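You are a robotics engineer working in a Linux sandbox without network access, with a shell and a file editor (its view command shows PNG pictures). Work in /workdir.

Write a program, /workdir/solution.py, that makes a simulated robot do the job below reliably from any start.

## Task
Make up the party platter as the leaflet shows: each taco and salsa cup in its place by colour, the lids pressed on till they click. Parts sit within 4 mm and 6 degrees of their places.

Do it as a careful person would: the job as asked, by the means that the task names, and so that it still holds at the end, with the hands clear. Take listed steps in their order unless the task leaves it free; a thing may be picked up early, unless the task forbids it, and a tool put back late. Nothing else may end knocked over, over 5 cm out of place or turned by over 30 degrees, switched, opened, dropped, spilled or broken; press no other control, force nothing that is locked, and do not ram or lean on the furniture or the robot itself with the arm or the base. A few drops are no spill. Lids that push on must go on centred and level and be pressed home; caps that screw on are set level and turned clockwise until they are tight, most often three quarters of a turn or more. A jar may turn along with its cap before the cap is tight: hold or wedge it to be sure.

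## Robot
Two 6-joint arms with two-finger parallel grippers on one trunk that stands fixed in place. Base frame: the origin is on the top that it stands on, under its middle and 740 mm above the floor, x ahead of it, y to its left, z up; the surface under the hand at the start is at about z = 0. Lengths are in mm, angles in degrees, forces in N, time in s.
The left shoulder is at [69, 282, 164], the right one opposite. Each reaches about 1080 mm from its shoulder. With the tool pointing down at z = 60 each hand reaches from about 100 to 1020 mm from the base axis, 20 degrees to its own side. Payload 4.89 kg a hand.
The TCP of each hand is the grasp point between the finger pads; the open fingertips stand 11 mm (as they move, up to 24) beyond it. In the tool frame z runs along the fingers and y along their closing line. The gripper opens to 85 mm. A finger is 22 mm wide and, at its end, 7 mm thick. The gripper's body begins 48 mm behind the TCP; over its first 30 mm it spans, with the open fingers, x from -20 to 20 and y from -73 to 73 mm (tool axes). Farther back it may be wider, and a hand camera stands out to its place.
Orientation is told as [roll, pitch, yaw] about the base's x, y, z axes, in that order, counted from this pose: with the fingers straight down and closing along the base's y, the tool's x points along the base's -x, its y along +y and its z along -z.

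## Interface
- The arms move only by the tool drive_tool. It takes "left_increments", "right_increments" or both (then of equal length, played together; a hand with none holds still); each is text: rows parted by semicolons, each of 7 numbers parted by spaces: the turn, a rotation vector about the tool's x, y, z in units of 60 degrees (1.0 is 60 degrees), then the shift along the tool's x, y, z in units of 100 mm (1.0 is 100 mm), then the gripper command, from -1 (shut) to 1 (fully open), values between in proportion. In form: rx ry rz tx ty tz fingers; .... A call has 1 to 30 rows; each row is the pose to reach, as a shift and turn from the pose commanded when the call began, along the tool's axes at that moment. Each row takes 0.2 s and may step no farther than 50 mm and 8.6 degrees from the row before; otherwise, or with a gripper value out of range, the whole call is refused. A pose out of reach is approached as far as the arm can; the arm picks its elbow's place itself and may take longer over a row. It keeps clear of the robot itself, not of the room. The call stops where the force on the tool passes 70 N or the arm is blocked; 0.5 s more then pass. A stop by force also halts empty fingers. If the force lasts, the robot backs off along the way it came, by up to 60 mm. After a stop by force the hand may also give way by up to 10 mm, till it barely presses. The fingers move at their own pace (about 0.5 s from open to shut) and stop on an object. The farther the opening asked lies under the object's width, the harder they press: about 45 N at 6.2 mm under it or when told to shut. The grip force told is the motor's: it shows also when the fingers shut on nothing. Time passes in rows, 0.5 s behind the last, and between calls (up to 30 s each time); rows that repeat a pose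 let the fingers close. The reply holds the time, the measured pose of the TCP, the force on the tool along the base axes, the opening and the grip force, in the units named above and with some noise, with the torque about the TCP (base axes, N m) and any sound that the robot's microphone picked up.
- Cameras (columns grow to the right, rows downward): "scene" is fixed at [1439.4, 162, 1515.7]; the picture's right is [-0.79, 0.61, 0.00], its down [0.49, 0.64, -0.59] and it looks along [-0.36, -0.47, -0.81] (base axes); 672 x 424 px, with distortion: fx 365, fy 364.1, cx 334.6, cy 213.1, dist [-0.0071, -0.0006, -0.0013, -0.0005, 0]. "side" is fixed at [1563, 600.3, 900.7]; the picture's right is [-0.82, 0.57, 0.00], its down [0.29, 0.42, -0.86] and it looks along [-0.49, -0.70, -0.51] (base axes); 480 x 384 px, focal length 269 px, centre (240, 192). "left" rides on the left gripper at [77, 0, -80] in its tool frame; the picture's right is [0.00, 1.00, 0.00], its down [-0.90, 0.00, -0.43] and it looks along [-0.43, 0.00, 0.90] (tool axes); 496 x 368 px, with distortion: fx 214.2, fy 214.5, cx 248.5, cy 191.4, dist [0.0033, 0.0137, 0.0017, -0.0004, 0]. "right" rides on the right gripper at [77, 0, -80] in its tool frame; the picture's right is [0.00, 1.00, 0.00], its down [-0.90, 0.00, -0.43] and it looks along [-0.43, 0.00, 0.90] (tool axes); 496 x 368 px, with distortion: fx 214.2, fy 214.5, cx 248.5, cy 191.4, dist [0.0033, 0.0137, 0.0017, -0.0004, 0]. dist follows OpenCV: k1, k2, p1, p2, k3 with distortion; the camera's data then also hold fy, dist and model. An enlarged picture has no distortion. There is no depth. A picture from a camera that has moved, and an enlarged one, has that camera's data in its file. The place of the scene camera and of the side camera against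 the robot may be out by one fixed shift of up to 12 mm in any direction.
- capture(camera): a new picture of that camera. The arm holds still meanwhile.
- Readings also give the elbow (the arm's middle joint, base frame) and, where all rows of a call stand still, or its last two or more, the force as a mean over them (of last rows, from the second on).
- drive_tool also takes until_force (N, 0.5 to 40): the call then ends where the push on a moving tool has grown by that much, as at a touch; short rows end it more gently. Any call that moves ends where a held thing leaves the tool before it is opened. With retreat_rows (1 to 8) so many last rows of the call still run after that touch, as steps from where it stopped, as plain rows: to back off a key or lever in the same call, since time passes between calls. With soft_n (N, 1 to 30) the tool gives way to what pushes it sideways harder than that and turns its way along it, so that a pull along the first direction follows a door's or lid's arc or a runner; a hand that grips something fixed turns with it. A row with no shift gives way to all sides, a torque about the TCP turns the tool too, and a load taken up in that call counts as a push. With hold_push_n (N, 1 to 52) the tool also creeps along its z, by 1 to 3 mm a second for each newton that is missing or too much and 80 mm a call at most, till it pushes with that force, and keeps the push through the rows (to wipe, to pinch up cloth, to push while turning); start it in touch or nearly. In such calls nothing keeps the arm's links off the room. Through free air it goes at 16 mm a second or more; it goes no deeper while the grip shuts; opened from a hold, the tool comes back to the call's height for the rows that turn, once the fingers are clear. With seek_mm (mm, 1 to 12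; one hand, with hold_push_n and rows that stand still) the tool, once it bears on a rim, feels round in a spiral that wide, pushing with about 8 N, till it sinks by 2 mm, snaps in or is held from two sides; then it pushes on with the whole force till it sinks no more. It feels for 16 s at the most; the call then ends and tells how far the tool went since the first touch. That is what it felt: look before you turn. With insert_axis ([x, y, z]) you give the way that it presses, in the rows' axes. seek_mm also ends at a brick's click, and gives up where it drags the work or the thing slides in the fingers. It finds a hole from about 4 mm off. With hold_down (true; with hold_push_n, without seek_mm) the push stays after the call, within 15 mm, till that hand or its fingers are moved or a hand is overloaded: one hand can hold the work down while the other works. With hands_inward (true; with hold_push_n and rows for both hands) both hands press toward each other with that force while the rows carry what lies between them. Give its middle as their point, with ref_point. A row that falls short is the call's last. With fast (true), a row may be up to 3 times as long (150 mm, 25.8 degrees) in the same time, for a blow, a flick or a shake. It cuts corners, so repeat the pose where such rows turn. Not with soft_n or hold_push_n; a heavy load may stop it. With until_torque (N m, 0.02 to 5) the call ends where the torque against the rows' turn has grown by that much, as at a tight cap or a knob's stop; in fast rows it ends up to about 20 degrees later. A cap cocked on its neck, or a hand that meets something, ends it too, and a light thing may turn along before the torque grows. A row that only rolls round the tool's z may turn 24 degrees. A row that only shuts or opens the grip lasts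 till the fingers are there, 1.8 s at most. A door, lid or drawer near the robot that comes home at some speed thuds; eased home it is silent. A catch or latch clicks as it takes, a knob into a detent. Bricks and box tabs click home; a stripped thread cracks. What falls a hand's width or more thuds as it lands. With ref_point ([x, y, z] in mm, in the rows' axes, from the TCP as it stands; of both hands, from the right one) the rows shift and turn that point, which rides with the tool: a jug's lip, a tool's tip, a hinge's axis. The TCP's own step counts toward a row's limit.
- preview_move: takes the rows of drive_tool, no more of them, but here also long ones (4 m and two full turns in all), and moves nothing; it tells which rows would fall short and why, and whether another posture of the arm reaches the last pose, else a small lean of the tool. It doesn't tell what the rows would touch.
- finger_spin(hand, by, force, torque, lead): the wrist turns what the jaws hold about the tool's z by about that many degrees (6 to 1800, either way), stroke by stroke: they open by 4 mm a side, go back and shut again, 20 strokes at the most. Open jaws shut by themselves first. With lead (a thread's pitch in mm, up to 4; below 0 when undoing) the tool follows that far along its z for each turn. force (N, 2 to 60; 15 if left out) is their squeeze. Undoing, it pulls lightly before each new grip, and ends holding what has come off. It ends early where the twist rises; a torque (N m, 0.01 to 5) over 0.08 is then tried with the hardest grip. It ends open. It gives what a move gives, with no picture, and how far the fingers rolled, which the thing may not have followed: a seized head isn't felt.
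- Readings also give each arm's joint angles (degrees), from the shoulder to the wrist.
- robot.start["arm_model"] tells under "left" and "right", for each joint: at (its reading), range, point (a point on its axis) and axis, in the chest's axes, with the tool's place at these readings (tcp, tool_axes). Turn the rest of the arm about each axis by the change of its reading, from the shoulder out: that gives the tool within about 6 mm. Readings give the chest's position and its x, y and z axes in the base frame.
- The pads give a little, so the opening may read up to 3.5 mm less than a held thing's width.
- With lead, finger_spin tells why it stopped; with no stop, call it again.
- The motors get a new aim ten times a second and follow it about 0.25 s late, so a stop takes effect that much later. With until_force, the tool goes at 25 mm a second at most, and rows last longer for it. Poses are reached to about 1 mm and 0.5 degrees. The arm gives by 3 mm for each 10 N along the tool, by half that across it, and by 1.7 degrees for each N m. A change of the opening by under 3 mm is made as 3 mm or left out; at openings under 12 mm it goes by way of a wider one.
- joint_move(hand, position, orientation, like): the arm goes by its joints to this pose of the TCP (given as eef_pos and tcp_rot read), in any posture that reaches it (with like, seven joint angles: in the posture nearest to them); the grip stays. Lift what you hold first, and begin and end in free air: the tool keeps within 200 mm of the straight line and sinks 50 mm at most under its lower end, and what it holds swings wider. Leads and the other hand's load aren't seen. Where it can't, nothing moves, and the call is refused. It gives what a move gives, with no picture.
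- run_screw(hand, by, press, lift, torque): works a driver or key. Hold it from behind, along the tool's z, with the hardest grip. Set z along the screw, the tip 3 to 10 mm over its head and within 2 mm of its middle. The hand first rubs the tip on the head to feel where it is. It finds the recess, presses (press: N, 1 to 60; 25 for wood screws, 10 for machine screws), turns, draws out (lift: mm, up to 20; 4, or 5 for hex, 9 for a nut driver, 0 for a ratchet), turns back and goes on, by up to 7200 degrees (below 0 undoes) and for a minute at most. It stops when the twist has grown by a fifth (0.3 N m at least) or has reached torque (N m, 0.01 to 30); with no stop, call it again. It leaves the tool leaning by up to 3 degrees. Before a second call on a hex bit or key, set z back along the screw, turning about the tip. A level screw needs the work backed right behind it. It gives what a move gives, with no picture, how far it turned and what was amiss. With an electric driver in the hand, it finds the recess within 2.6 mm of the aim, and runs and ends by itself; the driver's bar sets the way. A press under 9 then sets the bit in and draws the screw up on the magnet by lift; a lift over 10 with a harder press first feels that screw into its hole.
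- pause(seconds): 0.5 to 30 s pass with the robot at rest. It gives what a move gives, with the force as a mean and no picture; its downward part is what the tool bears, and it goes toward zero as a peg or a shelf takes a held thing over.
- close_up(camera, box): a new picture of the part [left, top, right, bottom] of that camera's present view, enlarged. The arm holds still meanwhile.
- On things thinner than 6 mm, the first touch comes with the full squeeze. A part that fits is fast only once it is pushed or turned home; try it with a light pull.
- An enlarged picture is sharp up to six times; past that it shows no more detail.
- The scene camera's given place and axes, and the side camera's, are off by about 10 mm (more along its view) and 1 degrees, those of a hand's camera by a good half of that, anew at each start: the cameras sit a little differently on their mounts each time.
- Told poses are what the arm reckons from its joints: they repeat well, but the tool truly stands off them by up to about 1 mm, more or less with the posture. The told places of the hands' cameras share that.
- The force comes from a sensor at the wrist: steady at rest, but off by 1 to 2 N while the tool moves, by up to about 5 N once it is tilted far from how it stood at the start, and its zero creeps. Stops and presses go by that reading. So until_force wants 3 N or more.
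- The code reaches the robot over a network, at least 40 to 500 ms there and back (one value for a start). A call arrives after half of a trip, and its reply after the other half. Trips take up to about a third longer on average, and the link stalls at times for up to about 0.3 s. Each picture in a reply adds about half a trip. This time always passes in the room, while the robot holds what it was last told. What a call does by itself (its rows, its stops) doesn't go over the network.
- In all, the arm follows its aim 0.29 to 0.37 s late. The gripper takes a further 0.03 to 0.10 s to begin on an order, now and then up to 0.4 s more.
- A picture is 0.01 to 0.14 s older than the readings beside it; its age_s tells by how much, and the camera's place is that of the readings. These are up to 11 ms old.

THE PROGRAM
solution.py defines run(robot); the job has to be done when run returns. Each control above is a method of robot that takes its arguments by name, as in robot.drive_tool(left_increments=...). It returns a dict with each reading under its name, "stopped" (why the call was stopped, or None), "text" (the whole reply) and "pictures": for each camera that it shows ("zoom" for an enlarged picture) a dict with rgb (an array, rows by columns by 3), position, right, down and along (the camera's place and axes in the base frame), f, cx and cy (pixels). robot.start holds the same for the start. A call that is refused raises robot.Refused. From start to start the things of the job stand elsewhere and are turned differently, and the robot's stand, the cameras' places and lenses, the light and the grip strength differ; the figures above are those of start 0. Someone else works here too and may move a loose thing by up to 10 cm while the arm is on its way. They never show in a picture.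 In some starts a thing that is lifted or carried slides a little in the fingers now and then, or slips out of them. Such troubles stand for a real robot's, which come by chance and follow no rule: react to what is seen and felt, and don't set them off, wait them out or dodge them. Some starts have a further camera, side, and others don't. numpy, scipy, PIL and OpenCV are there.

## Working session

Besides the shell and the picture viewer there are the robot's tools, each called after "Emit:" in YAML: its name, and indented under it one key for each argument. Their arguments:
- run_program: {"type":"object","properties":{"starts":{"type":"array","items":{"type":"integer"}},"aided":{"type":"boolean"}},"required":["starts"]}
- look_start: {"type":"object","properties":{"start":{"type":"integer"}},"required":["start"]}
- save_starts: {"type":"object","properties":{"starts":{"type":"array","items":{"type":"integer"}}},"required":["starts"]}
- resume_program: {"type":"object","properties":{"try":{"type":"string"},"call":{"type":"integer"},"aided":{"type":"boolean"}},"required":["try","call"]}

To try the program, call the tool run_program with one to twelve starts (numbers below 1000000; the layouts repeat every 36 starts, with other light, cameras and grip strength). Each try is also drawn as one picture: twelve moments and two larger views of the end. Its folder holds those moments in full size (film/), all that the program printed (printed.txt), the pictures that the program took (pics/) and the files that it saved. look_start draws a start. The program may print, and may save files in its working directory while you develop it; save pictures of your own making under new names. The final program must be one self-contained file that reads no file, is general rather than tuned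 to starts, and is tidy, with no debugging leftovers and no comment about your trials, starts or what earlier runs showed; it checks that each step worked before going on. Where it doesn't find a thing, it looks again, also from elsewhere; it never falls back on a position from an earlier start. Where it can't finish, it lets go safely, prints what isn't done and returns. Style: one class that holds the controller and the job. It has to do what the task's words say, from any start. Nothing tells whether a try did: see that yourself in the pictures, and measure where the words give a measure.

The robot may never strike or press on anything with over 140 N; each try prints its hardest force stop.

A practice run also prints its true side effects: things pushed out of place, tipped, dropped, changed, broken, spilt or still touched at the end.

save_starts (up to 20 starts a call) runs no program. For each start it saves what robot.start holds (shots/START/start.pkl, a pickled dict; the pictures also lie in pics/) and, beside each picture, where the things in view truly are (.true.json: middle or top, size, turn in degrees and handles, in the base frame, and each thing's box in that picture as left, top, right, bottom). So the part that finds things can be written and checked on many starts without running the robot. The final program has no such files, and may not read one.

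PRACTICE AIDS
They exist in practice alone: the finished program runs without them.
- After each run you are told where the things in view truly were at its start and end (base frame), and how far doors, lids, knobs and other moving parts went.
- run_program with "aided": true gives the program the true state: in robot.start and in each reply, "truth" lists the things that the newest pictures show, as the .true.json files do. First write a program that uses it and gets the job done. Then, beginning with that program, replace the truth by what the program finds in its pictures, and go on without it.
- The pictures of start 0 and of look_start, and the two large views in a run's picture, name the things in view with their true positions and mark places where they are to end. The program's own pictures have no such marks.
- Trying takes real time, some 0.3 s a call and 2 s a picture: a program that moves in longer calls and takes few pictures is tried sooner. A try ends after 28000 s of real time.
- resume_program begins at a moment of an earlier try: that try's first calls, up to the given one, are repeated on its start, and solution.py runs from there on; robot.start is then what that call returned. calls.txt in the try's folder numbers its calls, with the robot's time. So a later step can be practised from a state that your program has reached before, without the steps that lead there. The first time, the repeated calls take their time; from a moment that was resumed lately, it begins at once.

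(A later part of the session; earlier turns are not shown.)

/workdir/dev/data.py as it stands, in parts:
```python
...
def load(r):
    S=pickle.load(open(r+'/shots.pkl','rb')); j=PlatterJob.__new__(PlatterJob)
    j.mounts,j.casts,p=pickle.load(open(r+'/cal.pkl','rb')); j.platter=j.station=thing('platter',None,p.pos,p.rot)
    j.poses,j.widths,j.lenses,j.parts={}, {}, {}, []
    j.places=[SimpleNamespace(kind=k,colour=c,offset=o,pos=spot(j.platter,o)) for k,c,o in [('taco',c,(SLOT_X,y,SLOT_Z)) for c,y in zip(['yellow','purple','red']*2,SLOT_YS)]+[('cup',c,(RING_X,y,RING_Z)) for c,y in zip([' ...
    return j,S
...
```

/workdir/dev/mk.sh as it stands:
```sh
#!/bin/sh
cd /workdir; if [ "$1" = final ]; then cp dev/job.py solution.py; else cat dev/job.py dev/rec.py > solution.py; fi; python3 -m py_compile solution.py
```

Emit:
run_program:
  starts: [68,104,154,162,101]
  aided: true

```text
start 68: the program ran to its end; ended at 1177 s after 517 calls; force stops 0; side effects: none; picture: runs/045_start68/film.png
truly, at the start (base frame, mm): party platter middle [489.0, -80.0, 37.0], turned 89.0 degrees; yellow taco middle [397.0, -383.0, 43.0], turned 179.0 degrees; purple taco middle [531.0, 224.0, 43.0], turned 179.0 degrees; red taco middle [411.0, 227.0, 43.0], turned 179.0 degrees; yellow taco middle [517.0, -386.0, 43.0], turned 179.0 degrees; purple taco middle [457.0, -384.0, 43.0], turned 179.0 degrees; red taco middle [471.0, 226.0, 43.0], turned 179.0 degrees; red salsa cup middle [726.0, -448.0, 22.0], turned -80.0 degrees; green salsa cup middle [680.0, -192.0, 29.0], turned 124.0 degrees; white salsa cup middle [643.0, -329.0, 29.0], turned 89.0 degrees; cup lid middle [664.0, -33.0, 18.0], turned -49.0 degrees; cup lid middle [674.0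, 66.0, 18.0], turned 49.0 degrees; cup lid middle [656.0, 246.0, 18.0], turned 89.0 degrees; taco rail middle [457.0, -384.0, 34.0], turned 179.0 degrees; green prep board middle [429.0, -79.0, 6.0], turned 89.0 degrees; platter leaflet middle [262.0, -75.0, 145.0], turned 89.0 degrees
truly, at the end (base frame, mm): party platter middle [489.0, -80.0, 37.0], turned 89.0 degrees; yellow taco middle [443.0, -230.0, 50.0], turned 89.0 degrees; purple taco middle [448.0, 10.0, 50.0], turned 89.0 degrees; red taco middle [448.0, 70.0, 50.0], turned 89.0 degrees; yellow taco middle [446.0, -50.0, 50.0], turned 88.0 degrees; purple taco middle [444.0, -170.0, 50.0], turned 89.0 degrees; red taco middle [445.0, -110.0, 50.0], turned 89.0 degrees; red salsa cup middle [552.0, -182.0, 36.0], turned 126.0 degrees; green salsa cup middle [554.0, -83.0, 36.0], turned 123.0 degrees; white salsa cup middle [557.0, 18.0, 36.0], turned 87.0 degrees; cup lid middle [552.0, -182.0, 53.0], turned -50.0 degrees; cup lid middle [554.0, -83.0, 53.0], turned 49.0 degrees; cup lid middle [557.0, 18.0, 53.0], turned 132.0 degrees; taco rail middle [457.0, -384.0, 34.0], turned 179.0 degrees; loose red shirt middle [378.0, 497.0, 44.0], its own corners (two of the hem, then the upper outer ends) [[473.0, 506.0, 5.0], [368.0, 478.0, 2.0], [459.0, 626.0, 12.0], [448.0, 437.0, 1.0]], the middle of its top edge [267.0, 530.0, 5.0], 12% lying open; green prep board middle [429.0, -79.0, 6.0], turned 89.0 degrees
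40 survey 1 missing [[], [], []]
Moving the red cup: the fingers didn't get round it
Moving the red cup: the fingers didn't get round it
Moving the red cup: the fingers didn't get round it
245 survey 2 missing [[], [], []]
Moving the red cup: the fingers didn't get round it
287   locate cup red False [ 229 -366   18] d0.0 s0.64 T77 err[ 0.7 -2.   0.2] T77/79
291   locate cup red False [ 229 -366   19] d0.0 s0.65 T77 err[ 0.7 -2.   0.3] T77/79
Moving the red cup: the fingers didn't get round it
313   locate cup red False [ 229 -366   18] d0.0 s0.60 T77 err[ 1.7 -1.9 -0.2] T77/78
320   locate cup red False [ 229 -366   18] d0.0 s0.65 T77 err[ 1.3 -1.9  0.2] T77/78
Moving the red cup: the fingers didn't get round it
347 survey 3 missing [[], [], []]
360 grip right yaw -177 lean 90 cost 258 w 50.7 f 17.1 [-32.1   0.   17.9]
367   locate cup red True [ 151 -199   24] d18.9 s0.49 T73 err[-0.9 -6.   0.1] T73/0
370   locate cup red True [ 157 -175   12] d24.3 s0.62 T0 err[1.3 1.7 0.1] T0/0
450   locate lid None True [163 128  12] d30.0 s0.77 T0 err[-0.  -0.8  0.6] T0/0
The platter is made up.
t 1176.9 calls 517

start 104: the program ran to its end; ended at 709 s after 440 calls; force stops 0; side effects: none; picture: runs/045_start104/film.png
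truly, at the start (base frame, mm): party platter middle [489.0, -80.0, 37.0], turned 89.0 degrees; yellow taco middle [397.0, -383.0, 43.0], turned 179.0 degrees; purple taco middle [531.0, 224.0, 43.0], turned 179.0 degrees; red taco middle [411.0, 227.0, 43.0], turned 179.0 degrees; yellow taco middle [517.0, -386.0, 43.0], turned 179.0 degrees; purple taco middle [457.0, -384.0, 43.0], turned 179.0 degrees; red taco middle [471.0, 226.0, 43.0], turned 179.0 degrees; red salsa cup middle [726.0, -448.0, 22.0], turned -80.0 degrees; green salsa cup middle [680.0, -192.0, 29.0], turned 124.0 degrees; white salsa cup middle [643.0, -329.0, 29.0], turned 89.0 degrees; cup lid middle [664.0, -33.0, 18.0], turned -49.0 degrees; cup lid middle [674.0, 66.0, 18.0], turned 49.0 degrees; cup lid middle [656.0, 246.0, 18.0], turned 89.0 degrees; taco rail middle [471.0, 226.0, 34.0], turned 179.0 degrees; green prep board middle [429.0, -79.0, 6.0], turned 89.0 degrees; platter leaflet middle [262.0, -75.0, 145.0], turned 89.0 degrees
truly, at the end (base frame, mm): party platter middle [489.0, -80.0, 37.0], turned 89.0 degrees; yellow taco middle [443.0, -229.0, 50.0], turned 89.0 degrees; purple taco middle [447.0, 11.0, 50.0], turned 89.0 degrees; red taco middle [449.0, 72.0, 50.0], turned 89.0 degrees; yellow taco middle [447.0, -48.0, 50.0], turned 89.0 degrees; purple taco middle [443.0, -169.0, 50.0], turned 89.0 degrees; red taco middle [445.0, -108.0, 50.0], turned 89.0 degrees; red salsa cup middle [552.0, -181.0, 36.0], turned 156.0 degrees; green salsa cup middle [554.0, -82.0, 36.0], turned 123.0 degrees; white salsa cup middle [556.0, 18.0, 36.0], turned 72.0 degrees; cup lid middle [552.0, -181.0, 53.0], turned -50.0 degrees; cup lid middle [554.0, -82.0, 53.0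], turned 48.0 degrees; cup lid middle [556.0, 18.0, 53.0], turned 131.0 degrees; taco rail middle [457.0, -384.0, 34.0], turned 179.0 degrees; loose red shirt middle [378.0, 497.0, 44.0], its own corners (two of the hem, then the upper outer ends) [[473.0, 506.0, 5.0], [368.0, 478.0, 2.0], [459.0, 626.0, 12.0], [448.0, 437.0, 1.0]], the middle of its top edge [267.0, 530.0, 5.0], 12% lying open; green prep board middle [429.0, -79.0, 6.0], turned 89.0 degrees
39 survey 1 missing [[], [], []]
147   locate cup red False [ 231 -365   18] d0.0 s0.52 T77 err[ 3.5 -2.4  0.3] T77/78
Moving the red cup: the fingers didn't get round it
195   locate cup red False [ 231 -365   18] d0.0 s0.52 T77 err[ 3.6 -2.5  0.3] T77/78
Moving the red cup: the fingers didn't get round it
204   locate cup red False [ 231 -365   18] d0.0 s0.47 T77 err[ 3.5 -2.4  0.3] T77/78
211   locate cup red False [ 232 -365   18] d0.0 s0.51 T77 err[ 3.7 -2.5  0.2] T77/78
225   locate cup red False [ 231 -365   18] d0.0 s0.53 T77 err[ 3.3 -2.4  0.1] T77/78
Moving the red cup: the fingers didn't get round it
248 survey 2 missing [[], [], []]
269   locate cup red False [ 231 -365   18] d0.0 s0.48 T77 err[ 3.6 -2.5  0.2] T77/78
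277 grip right yaw -169 lean 75 cost 264 w 51.2 f 18.2 [-29.1   0.   24.3]
!!! parted 324
Moving the white cup: it slipped out of the fingers
327   locate cup white True [ 159 -246   12] d78.6 s0.70 T0 err[ 0.6 -0.4  0.1] T0/0
The platter is made up.
t 708.4 calls 440

start 154: the program ran to its end; ended at 539 s after 309 calls; force stops 0; side effects: none; picture: runs/045_start154/film.png
truly, at the start (base frame, mm): party platter middle [494.0, -69.0, 37.0], turned 88.0 degrees; yellow taco middle [399.0, -371.0, 43.0], turned 178.0 degrees; purple taco middle [539.0, 235.0, 43.0], turned 178.0 degrees; red taco middle [420.0, 239.0, 43.0], turned 178.0 degrees; yellow taco middle [519.0, -375.0, 43.0], turned 178.0 degrees; purple taco middle [459.0, -373.0, 43.0], turned 178.0 degrees; red taco middle [479.0, 237.0, 43.0], turned 178.0 degrees; red salsa cup middle [643.0, -429.0, 29.0], turned -128.0 degrees; green salsa cup middle [659.0, -146.0, 29.0], turned 33.0 degrees; white salsa cup middle [729.0, -330.0, 22.0], turned 37.0 degrees; cup lid middle [702.0, 82.0, 18.0], turned -141.0 degrees; cup lid middle [616.0, 162.0, 18.0], turned -9.0 degrees; cup lid middle [634.0, 337.0, 13.0], turned -108.0 degrees; taco rail middle [459.0, -373.0, 34.0], turned 178.0 degrees; green prep board middle [434.0, -67.0, 6.0], turned 88.0 degrees; taco rail middle [479.0, 237.0, 34.0], turned 178.0 degrees
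truly, at the end (base frame, mm): party platter middle [494.0, -69.0, 37.0], turned 88.0 degrees; yellow taco middle [446.0, -216.0, 50.0], turned 88.0 degrees; purple taco middle [454.0, 23.0, 50.0], turned 88.0 degrees; red taco middle [456.0, 82.0, 50.0], turned 88.0 degrees; yellow taco middle [452.0, -37.0, 50.0], turned 88.0 degrees; purple taco middle [447.0, -156.0, 50.0], turned 88.0 degrees; red taco middle [450.0, -97.0, 50.0], turned 88.0 degrees; red salsa cup middle [556.0, -171.0, 36.0], turned -130.0 degrees; green salsa cup middle [560.0, -72.0, 36.0], turned 32.0 degrees; white salsa cup middle [563.0, 30.0, 36.0], turned -21.0 degrees; cup lid middle [556.0, -171.0, 53.0], turned -100.0 degrees; cup lid middle [560.0, -72.0, 53.0], turned -40.0 degrees; cup lid middle [563.0, 30.0, 53.0], turned -66.0 degrees; taco rail middle [459.0, -373.0, 34.0], turned 178.0 degrees; loose red shirt middle [378.0, 497.0, 44.0], its own corners (two of the hem, then the upper outer ends) [[473.0, 506.0, 5.0], [368.0, 478.0, 2.0], [459.0, 626.0, 12.0], [448.0, 437.0, 1.0]], the middle of its top edge [267.0, 530.0, 5.0], 12% lying open; green prep board middle [434.0, -67.0, 6.0], turned 88.0 degrees
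39 survey 1 missing [[], [], []]
173 grip right yaw 174 lean 90 cost 97 w 51.2 f 18.9 [-31.4  -0.   14.1]
272 grip left yaw 90 lean -15 cost 78 w 57.6 f 20.6 [ 3.5  0.  23.5]
The platter is made up.
t 539.5 calls 309

start 162: the program ran to its end; ended at 524 s after 318 calls; force stops 0; side effects: none; picture: runs/045_start162/film.png
truly, at the start (base frame, mm): party platter middle [485.0, -152.0, 37.0], turned 86.0 degrees; yellow taco middle [286.0, -448.0, 41.0], turned 166.0 degrees; purple taco middle [539.0, 150.0, 43.0], turned 176.0 degrees; red taco middle [419.0, 158.0, 43.0], turned 176.0 degrees; yellow taco middle [500.0, -459.0, 43.0], turned 176.0 degrees; purple taco middle [440.0, -455.0, 43.0], turned 176.0 degrees; red taco middle [479.0, 154.0, 43.0], turned 176.0 degrees; red salsa cup middle [596.0, -517.0, 29.0], turned -109.0 degrees; green salsa cup middle [668.0, -327.0, 29.0], turned 54.0 degrees; white salsa cup middle [629.0, -407.0, 29.0], turned 86.0 degrees; cup lid middle [655.0, -3.0, 18.0], turned 86.0 degrees; cup lid middle [660.0, 82.0, 18.0], turned 86.0 degrees; cup lid middle [636.0, 207.0, 18.0], turned 164.0 degrees; taco rail middle [479.0, 154.0, 34.0], turned 176.0 degrees; loose red shirt middle [378.0, 397.0, 44.0], its own corners (two of the hem, then the upper outer ends) [[473.0, 406.0, 5.0], [368.0, 378.0, 2.0], [459.0, 526.0, 12.0], [448.0, 337.0, 1.0]], the middle of its top edge [267.0, 430.0, 5.0], 12% lying open; platter leaflet middle [258.0, -138.0, 145.0], turned 86.0 degrees
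truly, at the end (base frame, mm): party platter middle [485.0, -152.0, 37.0], turned 86.0 degrees; yellow taco middle [444.0, -120.0, 50.0], turned 86.0 degrees; purple taco middle [448.0, -61.0, 50.0], turned 86.0 degrees; red taco middle [451.0, 0.0, 50.0], turned 87.0 degrees; yellow taco middle [432.0, -300.0, 50.0], turned 86.0 degrees; purple taco middle [436.0, -241.0, 50.0], turned 86.0 degrees; red taco middle [440.0, -180.0, 50.0], turned 87.0 degrees; red salsa cup middle [543.0, -257.0, 36.0], turned -131.0 degrees; green salsa cup middle [549.0, -157.0, 36.0], turned 51.0 degrees; white salsa cup middle [557.0, -57.0, 36.0], turned 64.0 degrees; cup lid middle [543.0, -257.0, 53.0], turned 79.0 degrees; cup lid middle [549.0, -157.0, 53.0], turned 83.0 degrees; cup lid middle [557.0, -57.0, 53.0], turned -157.0 degrees; taco rail middle [440.0, -455.0, 34.0], turned 176.0 degrees; green prep board middle [425.0, -148.0, 6.0], turned 86.0 degrees; loose red shirt middle [378.0, 397.0, 44.0], its own corners (two of the hem, then the upper outer ends) [[473.0, 406.0, 5.0], [368.0, 378.0, 2.0], [459.0, 526.0, 12.0], [448.0, 337.0, 1.0]], the middle of its top edge [267.0, 430.0, 5.0], 12% lying open
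39 survey 1 missing [[], [], []]
!!! parted 109
Moving the purple taco: it slipped out of the fingers
112   locate taco purple True [ 34 305  14] d22.9 s0.68 T0 err[-0.9 -0.3 -0.1] T0/0 y0
156 grip right yaw 105 lean 30 cost 138 w 50.4 f 17.3 [-16.1  -0.   39.4]
201 grip right yaw -30 lean -15 cost 23 w 51.2 f 20.2 [ 8.7 -0.  41.4]
The platter is made up.
t 524.1 calls 318

start 101: the program ran to its end; ended at 542 s after 310 calls; force stops 0; side effects: none; picture: runs/045_start101/film.png
truly, at the start (base frame, mm): party platter middle [500.0, -70.0, 37.0], turned 90.0 degrees; yellow taco middle [415.0, -375.0, 43.0], turned 180.0 degrees; purple taco middle [588.0, 370.0, 14.0], turned -79.0 degrees; red taco middle [415.0, 235.0, 43.0], turned 180.0 degrees; yellow taco middle [535.0, -375.0, 43.0], turned 180.0 degrees; purple taco middle [475.0, -375.0, 43.0], turned 180.0 degrees; red taco middle [475.0, 235.0, 43.0], turned 180.0 degrees; red salsa cup middle [690.0, -326.0, 29.0], turned -120.0 degrees; green salsa cup middle [672.0, -124.0, 29.0], turned 17.0 degrees; white salsa cup middle [694.0, -201.0, 29.0], turned -103.0 degrees; cup lid middle [660.0, 90.0, 18.0], turned 90.0 degrees; cup lid middle [660.0, 175.0, 18.0], turned 90.0 degrees; cup lid middle [660.0, 260.0, 18.0], turned 90.0 degrees; taco rail middle [475.0, 235.0, 34.0], turned 180.0 degrees; taco rail middle [475.0, -375.0, 34.0], turned 180.0 degrees; green prep board middle [440.0, -70.0, 6.0], turned 90.0 degrees
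truly, at the end (base frame, mm): party platter middle [500.0, -70.0, 37.0], turned 90.0 degrees; yellow taco middle [457.0, -221.0, 50.0], turned 90.0 degrees; purple taco middle [456.0, 19.0, 50.0], turned 90.0 degrees; red taco middle [457.0, 79.0, 50.0], turned 90.0 degrees; yellow taco middle [457.0, -41.0, 50.0], turned 90.0 degrees; purple taco middle [456.0, -161.0, 50.0], turned 90.0 degrees; red taco middle [457.0, -101.0, 50.0], turned 91.0 degrees; red salsa cup middle [566.0, -171.0, 36.0], turned -119.0 degrees; green salsa cup middle [566.0, -71.0, 36.0], turned 17.0 degrees; white salsa cup middle [565.0, 29.0, 36.0], turned -102.0 degrees; cup lid middle [566.0, -171.0, 53.0], turned 90.0 degrees; cup lid middle [566.0, -71.0, 53.0], turned 45.0 degrees; cup lid middle [565.0, 29.0, 53.0], turned 45.0 degrees; taco rail middle [475.0, -375.0, 34.0], turned 180.0 degrees; loose red shirt middle [378.0, 497.0, 44.0], its own corners (two of the hem, then the upper outer ends) [[473.0, 506.0, 5.0], [368.0, 478.0, 2.0], [459.0, 626.0, 12.0], [448.0, 437.0, 1.0]], the middle of its top edge [267.0, 530.0, 5.0], 12% lying open; green prep board middle [440.0, -70.0, 6.0], turned 90.0 degrees
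40 survey 1 missing [[], [], []]
114   locate taco purple False [ 32 305  14] d0.0 s0.60 T44 err[-24.6   0.4  -8.2] T44/0 y0
The platter is made up.
t 541.6 calls 310
```

```bash
cd /workdir && sh dev/mk.sh final; python3 - <<'E'
import pickle
for r,a,b in (('045_start68',138,172),('045_start104',136,160)):
    L=pickle.load(open(f'runs/{r}/rec.pkl','rb')); log=open(f'runs/{r}/log.txt').read().split('\n')
    print(r)
    for n in range(a,b):
        k,kw,o=L[n]
        if k=='drive_tool': print(n,len(kw['right_increments'].split(';')),'U' if 'until_force' in kw else '',o['right_eef_pos'],o['right_tcp_rot'],o['right_ft_force'],(o['stopped'] or '')[:60])
        else: print('     ',[l[13:] for l in log if l.startswith(f'{n} ')])
E
```

```text
045_start68
138 30  [593.5, -474.1, 140.9] [-35.1, 16.1, -171.9] [-2.4, -1.1, 0.9] 
139 7  [726.0, -508.1, 105.7] [-37.5, 12.8, -177.0] [-3.1, -1.7, 1.1] 
      ['cup red True [ 229 -365   18] d2.5 s0.56 T77 err[ 1.6 -2.1  0.1] T77/78']
141 28  [725.6, -509.5, 106.3] [37.6, -13.0, 2.3] [-2.5, -1.6, 1.1] 
      ['cup red True [ 229 -365   18] d0.3 s0.63 T77 err[ 1.4 -2.1 -0.1] T77/78']
143 4  [734.8, -475.0, 61.4] [37.5, -13.0, 1.8] [-2.7, -1.5, 1.3] 
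      ['cup red True [ 229 -365   19] d0.5 s0.65 T77 err[ 1.  -2.5  0.4] T77/78']
145 1  [734.4, -475.1, 61.5] [37.6, -13.0, 0.8] [-2.4, -1.4, 1.0] 
146 5 U [738.0, -458.8, 40.2] [37.5, -13.0, 0.8] [-2.5, -1.7, 0.7] 
      ['cup red True [ 230 -365   18] d1.4 s0.71 T77 err[ 2.3 -1.2 -0.1] T77/78']
148 30  [730.6, -498.0, 260.0] [-23.2, 32.5, -141.9] [-2.7, -1.7, 0.8] 
149 13  [728.4, -509.2, 106.4] [-37.3, 13.0, -176.1] [-2.5, -1.3, 0.8] 
      ['cup red True [ 229 -365   18] d0.9 s0.65 T77 err[ 1.4 -1.9  0.2] T77/78']
151 28  [723.3, -508.6, 105.3] [37.6, -12.9, 0.6] [-2.6, -2.0, 1.2] 
152 1  [725.0, -510.4, 106.4] [37.6, -12.9, 0.5] [-3.0, -1.8, 0.9] 
      ['cup red True [ 229 -365   18] d0.7 s0.66 T77 err[ 1.6 -2.5  0.2] T77/78']
154 4  [734.1, -475.4, 61.0] [37.2, -13.2, 1.9] [-2.5, -1.6, 0.8] 
      ['cup red True [ 229 -365   18] d0.5 s0.64 T77 err[ 1.7 -1.8  0.1] T77/78']
156 1  [734.7, -474.8, 61.9] [37.6, -12.9, 2.4] [-2.2, -2.0, 1.3] 
157 5 U [739.8, -457.1, 40.6] [37.6, -12.9, 1.9] [-3.2, -1.4, 0.5] 
      ['cup red True [ 230 -365   18] d0.5 s0.75 T77 err[ 2.2 -1.3 -0. ] T77/78']
159 30  [728.8, -498.9, 259.7] [-23.1, 32.8, -141.9] [-2.4, -1.2, 0.8] 
160 13  [727.7, -508.5, 106.0] [-37.5, 13.1, -177.0] [-2.2, -1.5, 0.8] 
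      ['cup red True [ 229 -365   18] d0.7 s0.63 T77 err[ 0.5 -0.8  0.2] T77/79']
162 28  [725.3, -509.0, 105.3] [37.6, -12.8, 1.8] [-2.4, -1.4, 0.8] 
      ['cup red True [ 230 -366   19] d1.2 s0.64 T77 err[ 0.8 -2.   0.4] T77/79']
164 4  [735.8, -475.9, 61.5] [37.4, -13.0, 1.9] [-2.7, -1.4, 1.0] 
      ['cup red True [ 230 -365   18] d0.7 s0.67 T77 err[ 1.1 -1.1  0.3] T77/79']
166 30  [726.7, -510.2, 105.7] [-37.5, 13.2, -177.4] [-2.8, -1.2, 1.0] 
      ['cup red True [ 229 -366   19] d0.4 s0.65 T77 err[ 0.7 -1.5  0.5] T77/79']
168 4  [722.4, -528.5, 150.2] [-37.4, 13.3, -177.3] [-2.6, -1.0, 0.7] 
      ['cup red True [ 229 -366   18] d0.4 s0.62 T77 err[ 0.6 -1.9  0.2] T77/79', 'lse [ 160.1 -269.1   -0.6]']
170 27  [725.3, -509.9, 105.7] [37.9, -12.9, 1.8] [-2.1, -1.5, 0.8] 
      ['cup red True [ 229 -366   19] d0.3 s0.64 T77 err[ 0.7 -1.7  0.3] T77/79']
045_start104
136 5  [518.2, 19.6, 160.1] [-0.1, 0.0, -1.3] [0.2, 0.1, 0.6] 
      [' True [0.  0.2 0. ] s0.63', 'taco purple True [-44  90  21] d0.2 s0.57 T0 err[ 1.1 -0.3 -0.2] T0/0 y-1', 'ue [-1.1  0.  -0.2]', 'taco red True [-43 151  20] d0.3 s0.75 T0 err[ 1.4 -0.4 -0.8] T0/0 y-0', 'ue [-0.3  0.9 -0.8]']
138 30  [595.1, -475.2, 141.4] [-34.9, 16.1, -172.2] [0.2, -1.6, 1.3] 
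139 7  [727.8, -509.5, 105.1] [-37.7, 12.9, -177.3] [0.1, -2.1, 1.5] 
      ['cup red True [ 231 -365   18] d1.3 s0.58 T77 err[ 2.8 -2.1  0. ] T77/78']
141 9  [750.7, -507.2, 107.2] [-36.2, 1.1, -168.6] [0.4, -1.5, 1.7] 
      ['cup red True [ 231 -365   18] d0.3 s0.59 T77 err[ 3.2 -2.5  0.1] T77/78']
143 4  [745.0, -475.0, 61.9] [-36.7, 0.9, -170.2] [0.2, -1.5, 1.6] 
      ['cup red True [ 231 -365   18] d0.3 s0.52 T77 err[ 3.5 -2.4  0.3] T77/78']
145 1  [745.1, -475.1, 60.9] [-36.2, 1.2, -170.2] [0.6, -1.5, 1.9] 
146 5 U [744.3, -457.8, 37.9] [-36.4, 0.6, -170.5] [0.3, -1.9, 2.1] 
      ['cup red False [ 231 -365   18] d0.0 s0.52 T77 err[ 3.5 -2.4  0.3] T77/78']
148 10  [750.4, -508.9, 107.2] [-36.3, 1.1, -170.2] [0.0, -1.5, 1.6] 
      ['cup red True [ 231 -365   18] d0.1 s0.53 T77 err[ 3.4 -2.4  0.3] T77/78']
150 4  [745.1, -474.9, 62.0] [-36.3, 1.1, -170.2] [0.1, -1.2, 1.9] 
      ['cup red True [ 231 -365   18] d0.2 s0.52 T77 err[ 3.6 -2.4  0.3] T77/78']
152 1  [745.1, -474.9, 61.0] [-36.3, 1.1, -170.3] [0.0, -1.4, 2.0] 
153 5 U [744.6, -458.0, 38.2] [-36.7, 0.8, -170.2] [0.2, -1.8, 1.7] 
      ['cup red True [ 232 -366   18] d0.5 s0.42 T77 err[ 3.8 -1.7  0.1] T77/78']
155 12  [730.7, -510.1, 106.4] [-37.5, 13.0, -174.8] [0.5, -1.8, 1.2] 
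      ['cup red True [ 231 -365   18] d1.2 s0.58 T79 err[ 3.2 -1.9 -0.8] T79/78']
157 8  [753.5, -508.0, 106.6] [-37.0, -1.2, -169.8] [-0.2, -1.4, 1.6] 
      ['cup red True [ 231 -365   18] d0.7 s0.61 T77 err[ 3.3 -2.6  0.2] T77/78']
159 4  [745.4, -474.9, 61.3] [-36.4, 0.8, -170.3] [-0.1, -1.9, 1.8] 
```

```bash
cd /workdir && wc -l dev/job.py && sed -n 1,400p dev/job.py
```

```text
1198 dev/job.py
"""Makes up the party platter: six tacos, three salsa cups and their lids.

Both hand cameras are calibrated on the platter, whose labels tell the colour of each place. Parts are
found by fitting their outlines to the pictures. The right hand places everything; a part that it can't
take from straight above is first set down where it can.

Lengths are in mm and angles in degrees. A part's pose is that of the middle of its foot.
"""
from itertools import product
from types import SimpleNamespace

import cv2
import numpy as np
from scipy.optimize import linear_sum_assignment
from scipy.spatial.transform import Rotation

UP = np.array([0.0, 0.0, 1.0])
DOWN = np.diag([-1.0, 1.0, -1.0])


def turn(yaw=0.0, pitch=0.0, roll=0.0):
    return Rotation.from_euler("xyz", [roll, pitch, yaw], degrees=True).as_matrix()


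def spin(vector):
    return cv2.Rodrigues(np.radians(np.asarray(vector, float)))[0]


def heading(rot):
    return np.degrees(np.arctan2(rot[1, 0], rot[0, 0]))


def tilt(rot):
    return np.degrees(np.arccos(np.clip(rot[2, 2], -1, 1)))


def wrap(angle):
    return (angle + 180) % 360 - 180


def unit(vectors):
    return vectors / (np.linalg.norm(vectors, axis=-1, keepdims=True) + 1e-9)


def apart(one, other):
    return np.linalg.norm((one - other)[..., :2], axis=-1)


def circle(radius, z, count=48):
    angle = np.linspace(0, 2 * np.pi, count, endpoint=False)
    return np.c_[radius * np.cos(angle), radius * np.sin(angle), np.full(count, z)]


def thing(kind, colour, pos, rot=np.eye(3)):
    return SimpleNamespace(kind=kind, colour=colour, pos=pos, rot=rot, support=0.0, views=[], place=None)


def moved(part, **changes):
    return SimpleNamespace(**{**vars(part), **changes})


def fallen(part):
    return part.kind in FALLEN and tilt(part.rot) > 50


def form_of(part):
    return (FALLEN if fallen(part) else KINDS)[part.kind]


def has_colour(tint, colour):
    """Whether tints (red and blue against green) are of a colour."""
    red, blue = tint[..., 0], tint[..., 1]
    if colour == "lettuce":
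        return (red < -0.08) & (blue < -0.42) & (blue < 1.6 * red)
    if colour not in HUES:
        return np.hypot(red, blue) < 0.3
    off = abs(wrap(np.degrees(np.arctan2(blue, red)) - HUES[colour]))
    return (off < 32) & (np.hypot(red, blue) > (0.1 if colour == "purple" else 0.25))


def spot(frame, points):
    """Points given in the frame of a thing, in the base frame."""
    return frame.pos + np.asarray(points, float) @ frame.rot.T


def block(x, y, half_x, half_y, top, floor=-np.inf, radius=0):
    """An obstacle with rounded corners; floor is the height at which a part rests on or in it."""
    return SimpleNamespace(middle=(x, y), half=(half_x, half_y), top=top, floor=floor, radius=radius)


def attitude(rot):
    """The tool's roll about its own axis, followed by its leans about the base's x and y."""
    return Rotation.from_matrix(rot @ DOWN).as_euler("zxy", degrees=True)


def way(start, end, count):
    """Tool poses in even steps, such that the wrist moves straight and never rolls through 180 degrees."""
    first, last = attitude(start[1]), attitude(end[1])
    count = max(count, 1, int(np.ceil(np.abs(last - first).sum() / 7.5)))
    shares = np.arange(1, count + 1)[:, None] / count
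    rots = Rotation.from_euler("zxy", first + shares * (last - first), degrees=True).as_matrix() @ DOWN
    return list(zip(start[0] + shares * (end[0] - start[0]), rots))


def ways(stops, count):
    return stops[:1] + [step for start, end in zip(stops, stops[1:]) for step in way(start, end, count)]


def drawn_back(tool, by):
    """The pose of a tool that is drawn back along its fingers."""
    return tool.pos - by * tool.rot[:, 2], tool.rot


def fingertip(opening):
    """How far the fingertips stand beyond the TCP."""
    return np.sqrt(57.15 ** 2 - (opening / 2 - 5) ** 2) - 32.6


def hand_points(opening, tip):
    """Points on the outside of the fingers, the gripper and the camera, in the tool frame."""
    gap = opening / 2
    profile = ((11, gap, tip), (11, gap + 7, tip), (12, gap + 12, tip - 20), (20, gap + 30, tip - 45),
               (20, 73, -48), (38, 38, -78), (45, 45, -150))
    body = [(share * x, side * y, z) for x, y, z in profile for share in (-1, -0.5, 0, 0.5, 1) for side in (-1, 1)]
    return np.array(body + [(x, y, z) for x, z in ((60, -62), (97, -72)) for y in (-22, 0, 22)])


def platter_edges():
    """Points on the edges of the platter's labels, rings and rim, and their normals towards the darker side."""
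    points, normals = [], []

    def rectangle(x, y, z, half_x, half_y, along, across, sign):
        for side in (-1, 1):
            points.extend([x + side * half_x, y + share * half_y, z] for share in along)
            points.extend([x + share * half_x, y + side * half_y, z] for share in across)
            normals.extend([[side * sign, 0, 0]] * len(along) + [[0, side * sign, 0]] * len(across))

    for y in SLOT_YS:
        rectangle(21, y, TRAY_Z, 9, 26, np.linspace(-0.8, 0.8, 7), (-0.5, 0, 0.5), 1)
    for y in RING_YS:
        rectangle(102, y, TRAY_Z, 6.5, 25, np.linspace(-0.8, 0.8, 7), (-0.5, 0, 0.5), 1)
        for radius, sign in ((27.7, 1), (23.7, -1)):
            points.extend(circle(radius, 32, 24) + [RING_X, y, 0])
            normals.extend(sign * circle(1, 0, 24))
    rectangle(0, 0, RIM_Z, 115, 190, np.linspace(-0.95, 0.95, 28), np.linspace(-0.95, 0.95, 20), -1)
    return np.array(points), np.array(normals, float)


def taco_rim():
    """The rim of a shell, which is a disc folded along x."""
    angle = np.radians(np.linspace(0, 180, 49))
    arc = 65.3 * np.sin(angle)
    bend = np.minimum(arc / 9.5, 1.35)
    half_width = 9.7 * np.sin(bend) + (arc - 9.5 * bend) * 0.218
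    z = 9.7 * (1 - np.cos(bend)) + (arc - 9.5 * bend) * 0.95
    return np.concatenate([np.c_[65.8 * np.cos(angle), side * half_width, z] for side in (-1, 1)])


# The platter and the station round it, from the platter's middle; heights are from the table.
BOARD_Z, TRAY_Z, RIM_Z = 12.0, 18.4, 23.7
SLOT_X, SLOT_YS, SLOT_Z = -43.0, (-150, -90, -30, 30, 90, 150), 21.0
RING_X, RING_YS, RING_Z = 64.0, (-100, 0, 100), 19.0
LID_Z = 48.0
SLOT_LABELS = [[(x, y + step, TRAY_Z) for x in (27, 28) for step in range(-20, 21, 4)] for y in SLOT_YS]
RING_LABELS = [[(x, y + end, TRAY_Z) for x in range(98, 107) for end in (-22, 22)] for y in RING_YS]
PLATTER_POINTS, PLATTER_NORMALS = platter_edges()
PLATTER_BLOCKS = ([block(0, 0, 115, 190, TRAY_Z, TRAY_Z), block(SLOT_X, 0, 50, 182, 61.5, SLOT_Z)]
                  + [block(side * 113, 0, 2, 190, RIM_Z) for side in (-1, 1)]
                  + [block(0, side * 188, 115, 2, RIM_Z) for side in (-1, 1)]
                  + [block(RING_X, y, 0, 0, 32, RING_Z, 28) for y in RING_YS])
STATION_BLOCKS = ([block(-60, 0, 270, 390, BOARD_Z, BOARD_Z)]
                  + [block(-25, side * 305, 92, 50, 55.5, 14) for side in (-1, 1)]
                  + [block(-138 - 15.3 * step, 0, 8, 210, 38.5 + 26.5 * step) for step in range(10)])
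LEAFLET_EDGE = ([(-283.5, y, 277) for y in range(-210, 211, 10)]
                + [(-283.5 + 0.577 * drop, side * 210, 277 - drop) for side in (-1, 1) for drop in range(10, 150, 10)])
RAIL_SLOTS = [(x, side * 305, 14) for x in (-85, -25, 35) for side in (-1, 1)]
BOARD_SPOTS = [(x, y, BOARD_Z) for x in (155, 172) for y in range(-300, 301, 20)]
SAFE_X, SAFE_Y = 170, -350  # well inside the board at the front and on the right, where the table ends too

# Tool poses over the station as x, y, z, yaw and pitch.
CALIBRATION_POSES = [(0, 0, 210, 0, 0), (60, -60, 150, -90, 0), (60, 0, 170, 0, 25), (60, 40, 150, 90, 0),
                     (40, 0, 170, 160, 0)]
SURVEY_POSES = {"left": [(130, 330, 240, 0, 0), (30, 490, 240, 0, 0)],
                "right": [(-25, 280, 220, 90, 0), (100, 130, 240, 0, 0), (100, -60, 240, 155, 0),
                          (-50, -290, 220, 90, 0), (-60, -320, 240, 0, 0), (100, -250, 240, 0, -8)]}
# The same over a part.
SECOND_LOOKS = [(0, 0, 170, 60, 0), (0, 0, 170, -60, 0), (-30, 0, 200, 0, 0)]
# The same in the base frame.
PLATTER_LOOKOUTS = [(540, -100, 300, 0, 0), (540, -300, 300, 0, 0), (540, 60, 300, 0, 0), (480, -100, 260, 45, 0)]
LEFT_CALIBRATION_POSES = [(600, 130, 170, -90, 0), (560, 120, 190, -90, -15), (600, 110, 200, 0, 10),
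                          (620, 130, 170, -150, 0)]
PARKING_POSES = {"left": (560, 480, 260, 0, 0), "right": (540, -280, 240, 0, 0)}

# For each kind of part:
#   contours: its shapes, each with the tone that is bright inside it and its number of samples
#   body, block: the room that it takes up when carried and when standing
#   tilt, foot, level: its tilt and the height of its foot at rest, and the least tilt that counts as leaning
#   opening, width, squeeze, spare: the fingers' opening before, in and for the grip, and the room to leave under them
#   bearing, bite, low: where along its height the pads bear, how deep, and how far above that they are clear of it
#   yaws, rolls, leans: the turns that the tool may have against it
DICE = np.r_[circle(3.25, 0, 12), circle(2.4, 2.2, 8), circle(2.4, -2.2, 8)]
TOMATOES = [(-30, -0.1, 49.8), (-10, -2.5, 52.4), (10, 5.8, 53.6), (30.4, -3.4, 48)]
KINDS = {
    "taco": SimpleNamespace(
        colours=("yellow", "purple", "red"), least_points=130,
        contours=[(taco_rim(), None, 120)] + [(DICE + middle, "tomato", 12) for middle in TOMATOES],
        body=np.array([(x, y, 0) for x in range(-66, 67, 12) for y in (-14, 14)]),
        block=block(0, 0, 50, 4, 62, radius=17), tilt=0, foot=0, level=5,
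        opening=52, width=40, squeeze=35, spare=1.4, bearing=52, bite=8, low=28,
        yaws=(0, 180), rolls=(-14, 0, 14), leans=(-15, 0, 15)),
    "cup": SimpleNamespace(
        colours=("red", "green", "white"), least_points=100,
        contours=[(circle(23.3, 27.3), None, 64), (circle(26.4, 32.5), "rim", 64)],
        body=np.r_[circle(19, 0, 12), circle(26.4, 33, 12)],
        block=block(0, 0, 0, 0, 33, LID_Z - RING_Z, 26.5), tilt=0, foot=0, level=10,
        opening=66, width=52, squeeze=47, spare=1.4, bearing=31, bite=9, low=28,
        yaws=range(0, 360, 15), rolls=(0,), leans=range(-90, 91, 15)),
    "lid": SimpleNamespace(
        colours=(None,), least_points=78,
        contours=[(circle(28.6, 4.6), "clear", 48), (circle(28.8, 10.5), "clear", 48)],
        body=circle(29, 0, 12), block=block(0, 0, 0, 0, 12, radius=29), tilt=0, foot=0, level=10,
        opening=70, width=58, squeeze=54, spare=1.4, bearing=6, bite=4.5, low=28,
        yaws=range(0, 360, 15), rolls=(0,), leans=(-15, 0, 15)),
}
# The same for parts that have fallen over about their x. Such a taco is gripped from its fold to its rim.
FALLEN = {
    "taco": moved(KINDS["taco"], least_points=110, contours=KINDS["taco"].contours[:1],
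                  block=block(0, -28, 48, 10, 33, radius=20), tilt=79, foot=8.7,
                  opening=67, width=57, squeeze=53, spare=-1.2, bearing=28.5, bite=12, low=45,
                  rolls=(-91, -79, -73, -67, 67, 73, 79, 91)),
    "cup": moved(KINDS["cup"], contours=[(np.r_[circle(19, 0), circle(25.4, 32.5)], "clear", 120)],
                 tilt=77, foot=18.5, opening=63, spare=-1, bite=6.5, yaws=np.arange(0, 360, 7.5)),
}
PERCH_Z = 52  # height of the foot of a taco that has landed on top of a rail or the holder
SLIDING_TILT = 44  # at which a taco that is laid on the edge of a slot slides into it and stands up

# Tones: the weights of red, green and blue, whether they apply to logarithms, and the contrast of a fair edge.
TONES = {"light": (None, False, 0.1), "clear": ((0.5, 0, 0.5), False, 0.015), "rim": ((0.3, 0, 0.7), False, 0.04),
         "yellow": ((0.5, 0, -0.5), False, 0.04), "purple": ((0.5, -1, 0.5), True, 0.025),
         "red": ((1, -1, 0), False, 0.06), "green": ((0, 1, -1), True, 0.06),
         "white": ((0.4, 0.2, 0.4), False, 0.04), "tomato": ((1, -1.3, 0.3), False, 0.06)}
HUES = {"red": -12, "yellow": -76, "green": -108, "purple": 57}

SHOULDERS = {"left": np.array([60, 420, 164]), "right": np.array([60, -420, 164])}
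UPPER_ARM = (220, 275, 320, 370), (47, 52, 59, 79)  # distances from the shoulder, and its radius there
CELL = 1.5  # grid of a picture that is laid flat to look for parts
CREDIBLE, CERTAIN = 0.4, 0.55  # shares of an outline that pictures bear out
HOVER = 85  # distance from a grip at which the hand first stops to look
ATTEMPTS = 10  # moves for one place


class Setback(Exception):
    """A step that didn't work."""


class PlatterJob:
    def __init__(self, robot):
        self.robot = robot
        self.poses, self.widths, self.openings, self.lenses = {}, {}, {}, {}
        self.clicked = False
        self.note(robot.start)
        for hand in ("left", "right"):
            picture, (pos, rot) = robot.start["pictures"][hand], self.poses[hand]
            self.lenses[hand] = (picture["position"] - pos) @ rot
            self.openings[hand] = 85
        self.mounts = {hand: np.zeros(6) for hand in self.poses}
        self.casts = {hand: np.zeros(3, np.float32) for hand in self.poses}
        self.working = "left"  # the hand that has to be parked before the other one moves
        self.platter = self.station = self.load = self.release = None
        self.parts, self.places = [], []
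        self.surveys = 0

    # Moving

    def note(self, reading):
        self.reading = reading
        self.clicked |= "snap" in str(reading.get("heard"))
        for hand in ("left", "right"):
            roll, pitch, yaw = reading[hand + "_tcp_rot"]
            self.poses[hand] = np.array(reading[hand + "_eef_pos"], float), turn(yaw, pitch, roll) @ DOWN
            self.widths[hand] = reading[hand + "_grip_width"]

    def drive(self, hand, stops, step=20.0, **options):
        """Moves a hand through some poses, sideways at twice the step; tells whether it stopped at a touch."""
        rows = [self.poses[hand]]
        for stop in stops:
            rows += way(rows[-1], stop, int(np.ceil(np.linalg.norm((stop[0] - rows[-1][0]) * [0.5, 0.5, 1]) / step)))
        for first in range(1, len(rows), 30):
            base, axes = self.poses[hand]
            text = ";".join(" ".join(f"{value:.5f}" for value in (
                *Rotation.from_matrix(axes.T @ rot).as_rotvec(degrees=True) / 60, *(pos - base) @ axes / 100,
                self.openings[hand] / 42.5 - 1)) for pos, rot in rows[first:first + 30])
            try:
                self.note(self.robot.drive_tool(**{hand + "_increments": text}, **options))
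            except self.robot.Refused as refusal:
                raise Setback(refusal) from refusal
            stopped = self.reading["stopped"]
            parted = "left the tool" in str(stopped)
            if self.load and (parted or not self.gripping(hand)):
                raise Setback("it slipped out of the fingers")
            if parted:  # from something that the fingers only bore on
                return self.drive(hand, stops[-1:], step, **options)
            if stopped and "until_force" not in options:
                raise Setback(stopped)
            if stopped:
                return True
        return False

    def lift(self, hand, by, step=20.0, **options):
        pos, rot = self.poses[hand]
        return self.drive(hand, [(pos + by * UP, rot)], step, **options)

    def gripping(self, hand):
        return self.reading[hand + "_gripper_force"] > 1.5 and self.widths[hand] > self.openings[hand] + 0.5

    def set_fingers(self, hand, opening):
        """Opens or shuts the fingers and waits till they are there or bear on something."""
        self.openings[hand] = opening
        for _ in range(3):
            self.drive(hand, [self.poses[hand]] * 3)
            if abs(self.widths[hand] - opening) < 1.5 or self.gripping(hand):
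                return

    def travel(self, hand, pose):
        """Takes a hand and its load to a pose by the plainest route that leaves the arm room."""
        if hand != self.working:
            self.park()
            self.working = hand
        choices = []
        for detour, route in self.routes(hand, self.poses[hand], pose):
            choices.append((detour + max(self.strain(hand, *step) for step in ways(route, 10)), route))
            if choices[0][0] < 10:
                break
        self.drive(hand, min(choices, key=lambda choice: choice[0])[1] + [pose])
        if np.linalg.norm(self.poses[hand][0] - pose[0]) > 2:
            self.drive(hand, [pose])
        if np.linalg.norm(self.poses[hand][0] - pose[0]) > 6:
            raise Setback("the arm fell short")

    def draw_in(self, hand):
        """Takes a load from near the table's edge inward, as low as it can, so that it can't fall to the floor."""
        pos, rot = self.poses[hand]
        points, choices = pos + self.bulk(hand) @ rot.T, []
        if self.exposure(self.load.pos) < 5:
            return
        for shift in np.concatenate([circle(radius, 0, 16) for radius in (20, 40, 60, 80)]):
            swept = np.concatenate([points + share * shift for share in np.linspace(0, 1, 6)])
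            rise = self.overlap(swept, 4, self.load) + 5
            cost = 2 * self.exposure(self.load.pos + shift) + rise + 0.1 * np.linalg.norm(shift)
            choices.append((cost + self.strain(hand, pos + shift + rise * UP, rot), max(rise, 3) * UP, shift))
        _, rise, shift = min(choices, key=lambda choice: choice[0])
        self.drive(hand, [(pos + rise, rot), (pos + rise + shift, rot)], 6)

    def park(self):
        self.travel(self.working, self.tool_pose(None, *PARKING_POSES[self.working]))

    @staticmethod
    def tool_pose(frame, x, y, z, yaw, pitch):
        pos, rot = np.array([x, y, z], float), turn(yaw, pitch) @ DOWN
        return (spot(frame, pos), frame.rot @ rot) if frame else (pos, rot)

    # Room to move

    def others(self, part):
        return [other for other in self.parts if other is not part]

    def bulk(self, hand):
        """Points on the outside of a hand and its load, in the tool frame."""
        points = hand_points(self.widths[hand], fingertip(self.widths[hand]))
        return np.r_[points, spot(self.load.grip, form_of(self.load).body)] if self.load else points

    def exposure(self, pos):
        """How far a point lies outside the area in which a part that falls stays on the table."""
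        x, y, _ = (pos - self.station.pos) @ self.station.rot
        return max(x - SAFE_X, 0) + max(SAFE_Y - y, 0)

    def skyline(self, points, margin, parts, level="top"):
        """The height of the tallest thing within margin of each point, of the fixtures and some parts."""
        height = np.zeros(points.shape[:-1])
        blocks = [(self.station, item) for item in STATION_BLOCKS] + [(self.platter, item) for item in PLATTER_BLOCKS]
        for frame, item in blocks + [(part, form_of(part).block) for part in parts]:
            local = ((points - frame.pos) @ turn(heading(frame.rot)))[..., :2]
            gap = np.linalg.norm(np.maximum(np.abs(local - item.middle) - item.half, 0), axis=-1)
            height = np.maximum(height, np.where(gap <= item.radius + margin, frame.pos[2] + getattr(item, level), 0))
        return height

    def overlap(self, points, margin, skip):
        """How far a set of points must rise to be above everything within margin of them."""
        return (self.skyline(points, margin, self.others(skip)) - points[..., 2]).max(-1)

    def rest_height(self, part):
        """The height of what a part would rest on where it is."""
        return self.skyline(part.pos, 0, self.parts if part.kind == "lid" else [], "floor")

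    def strain(self, hand, pos, rot):
        """A cost for a tool pose: infinite out of range, high where the arm nears itself or the leaflet."""
        side = 1 if hand == "left" else -1
        base = SHOULDERS[hand]
        wrist = pos - 242 * rot[:, 2] - base
        swing = np.arctan2(wrist[1], wrist[0]) + side * np.arcsin(133.7 / max(np.hypot(*wrist[:2]), 134))
```

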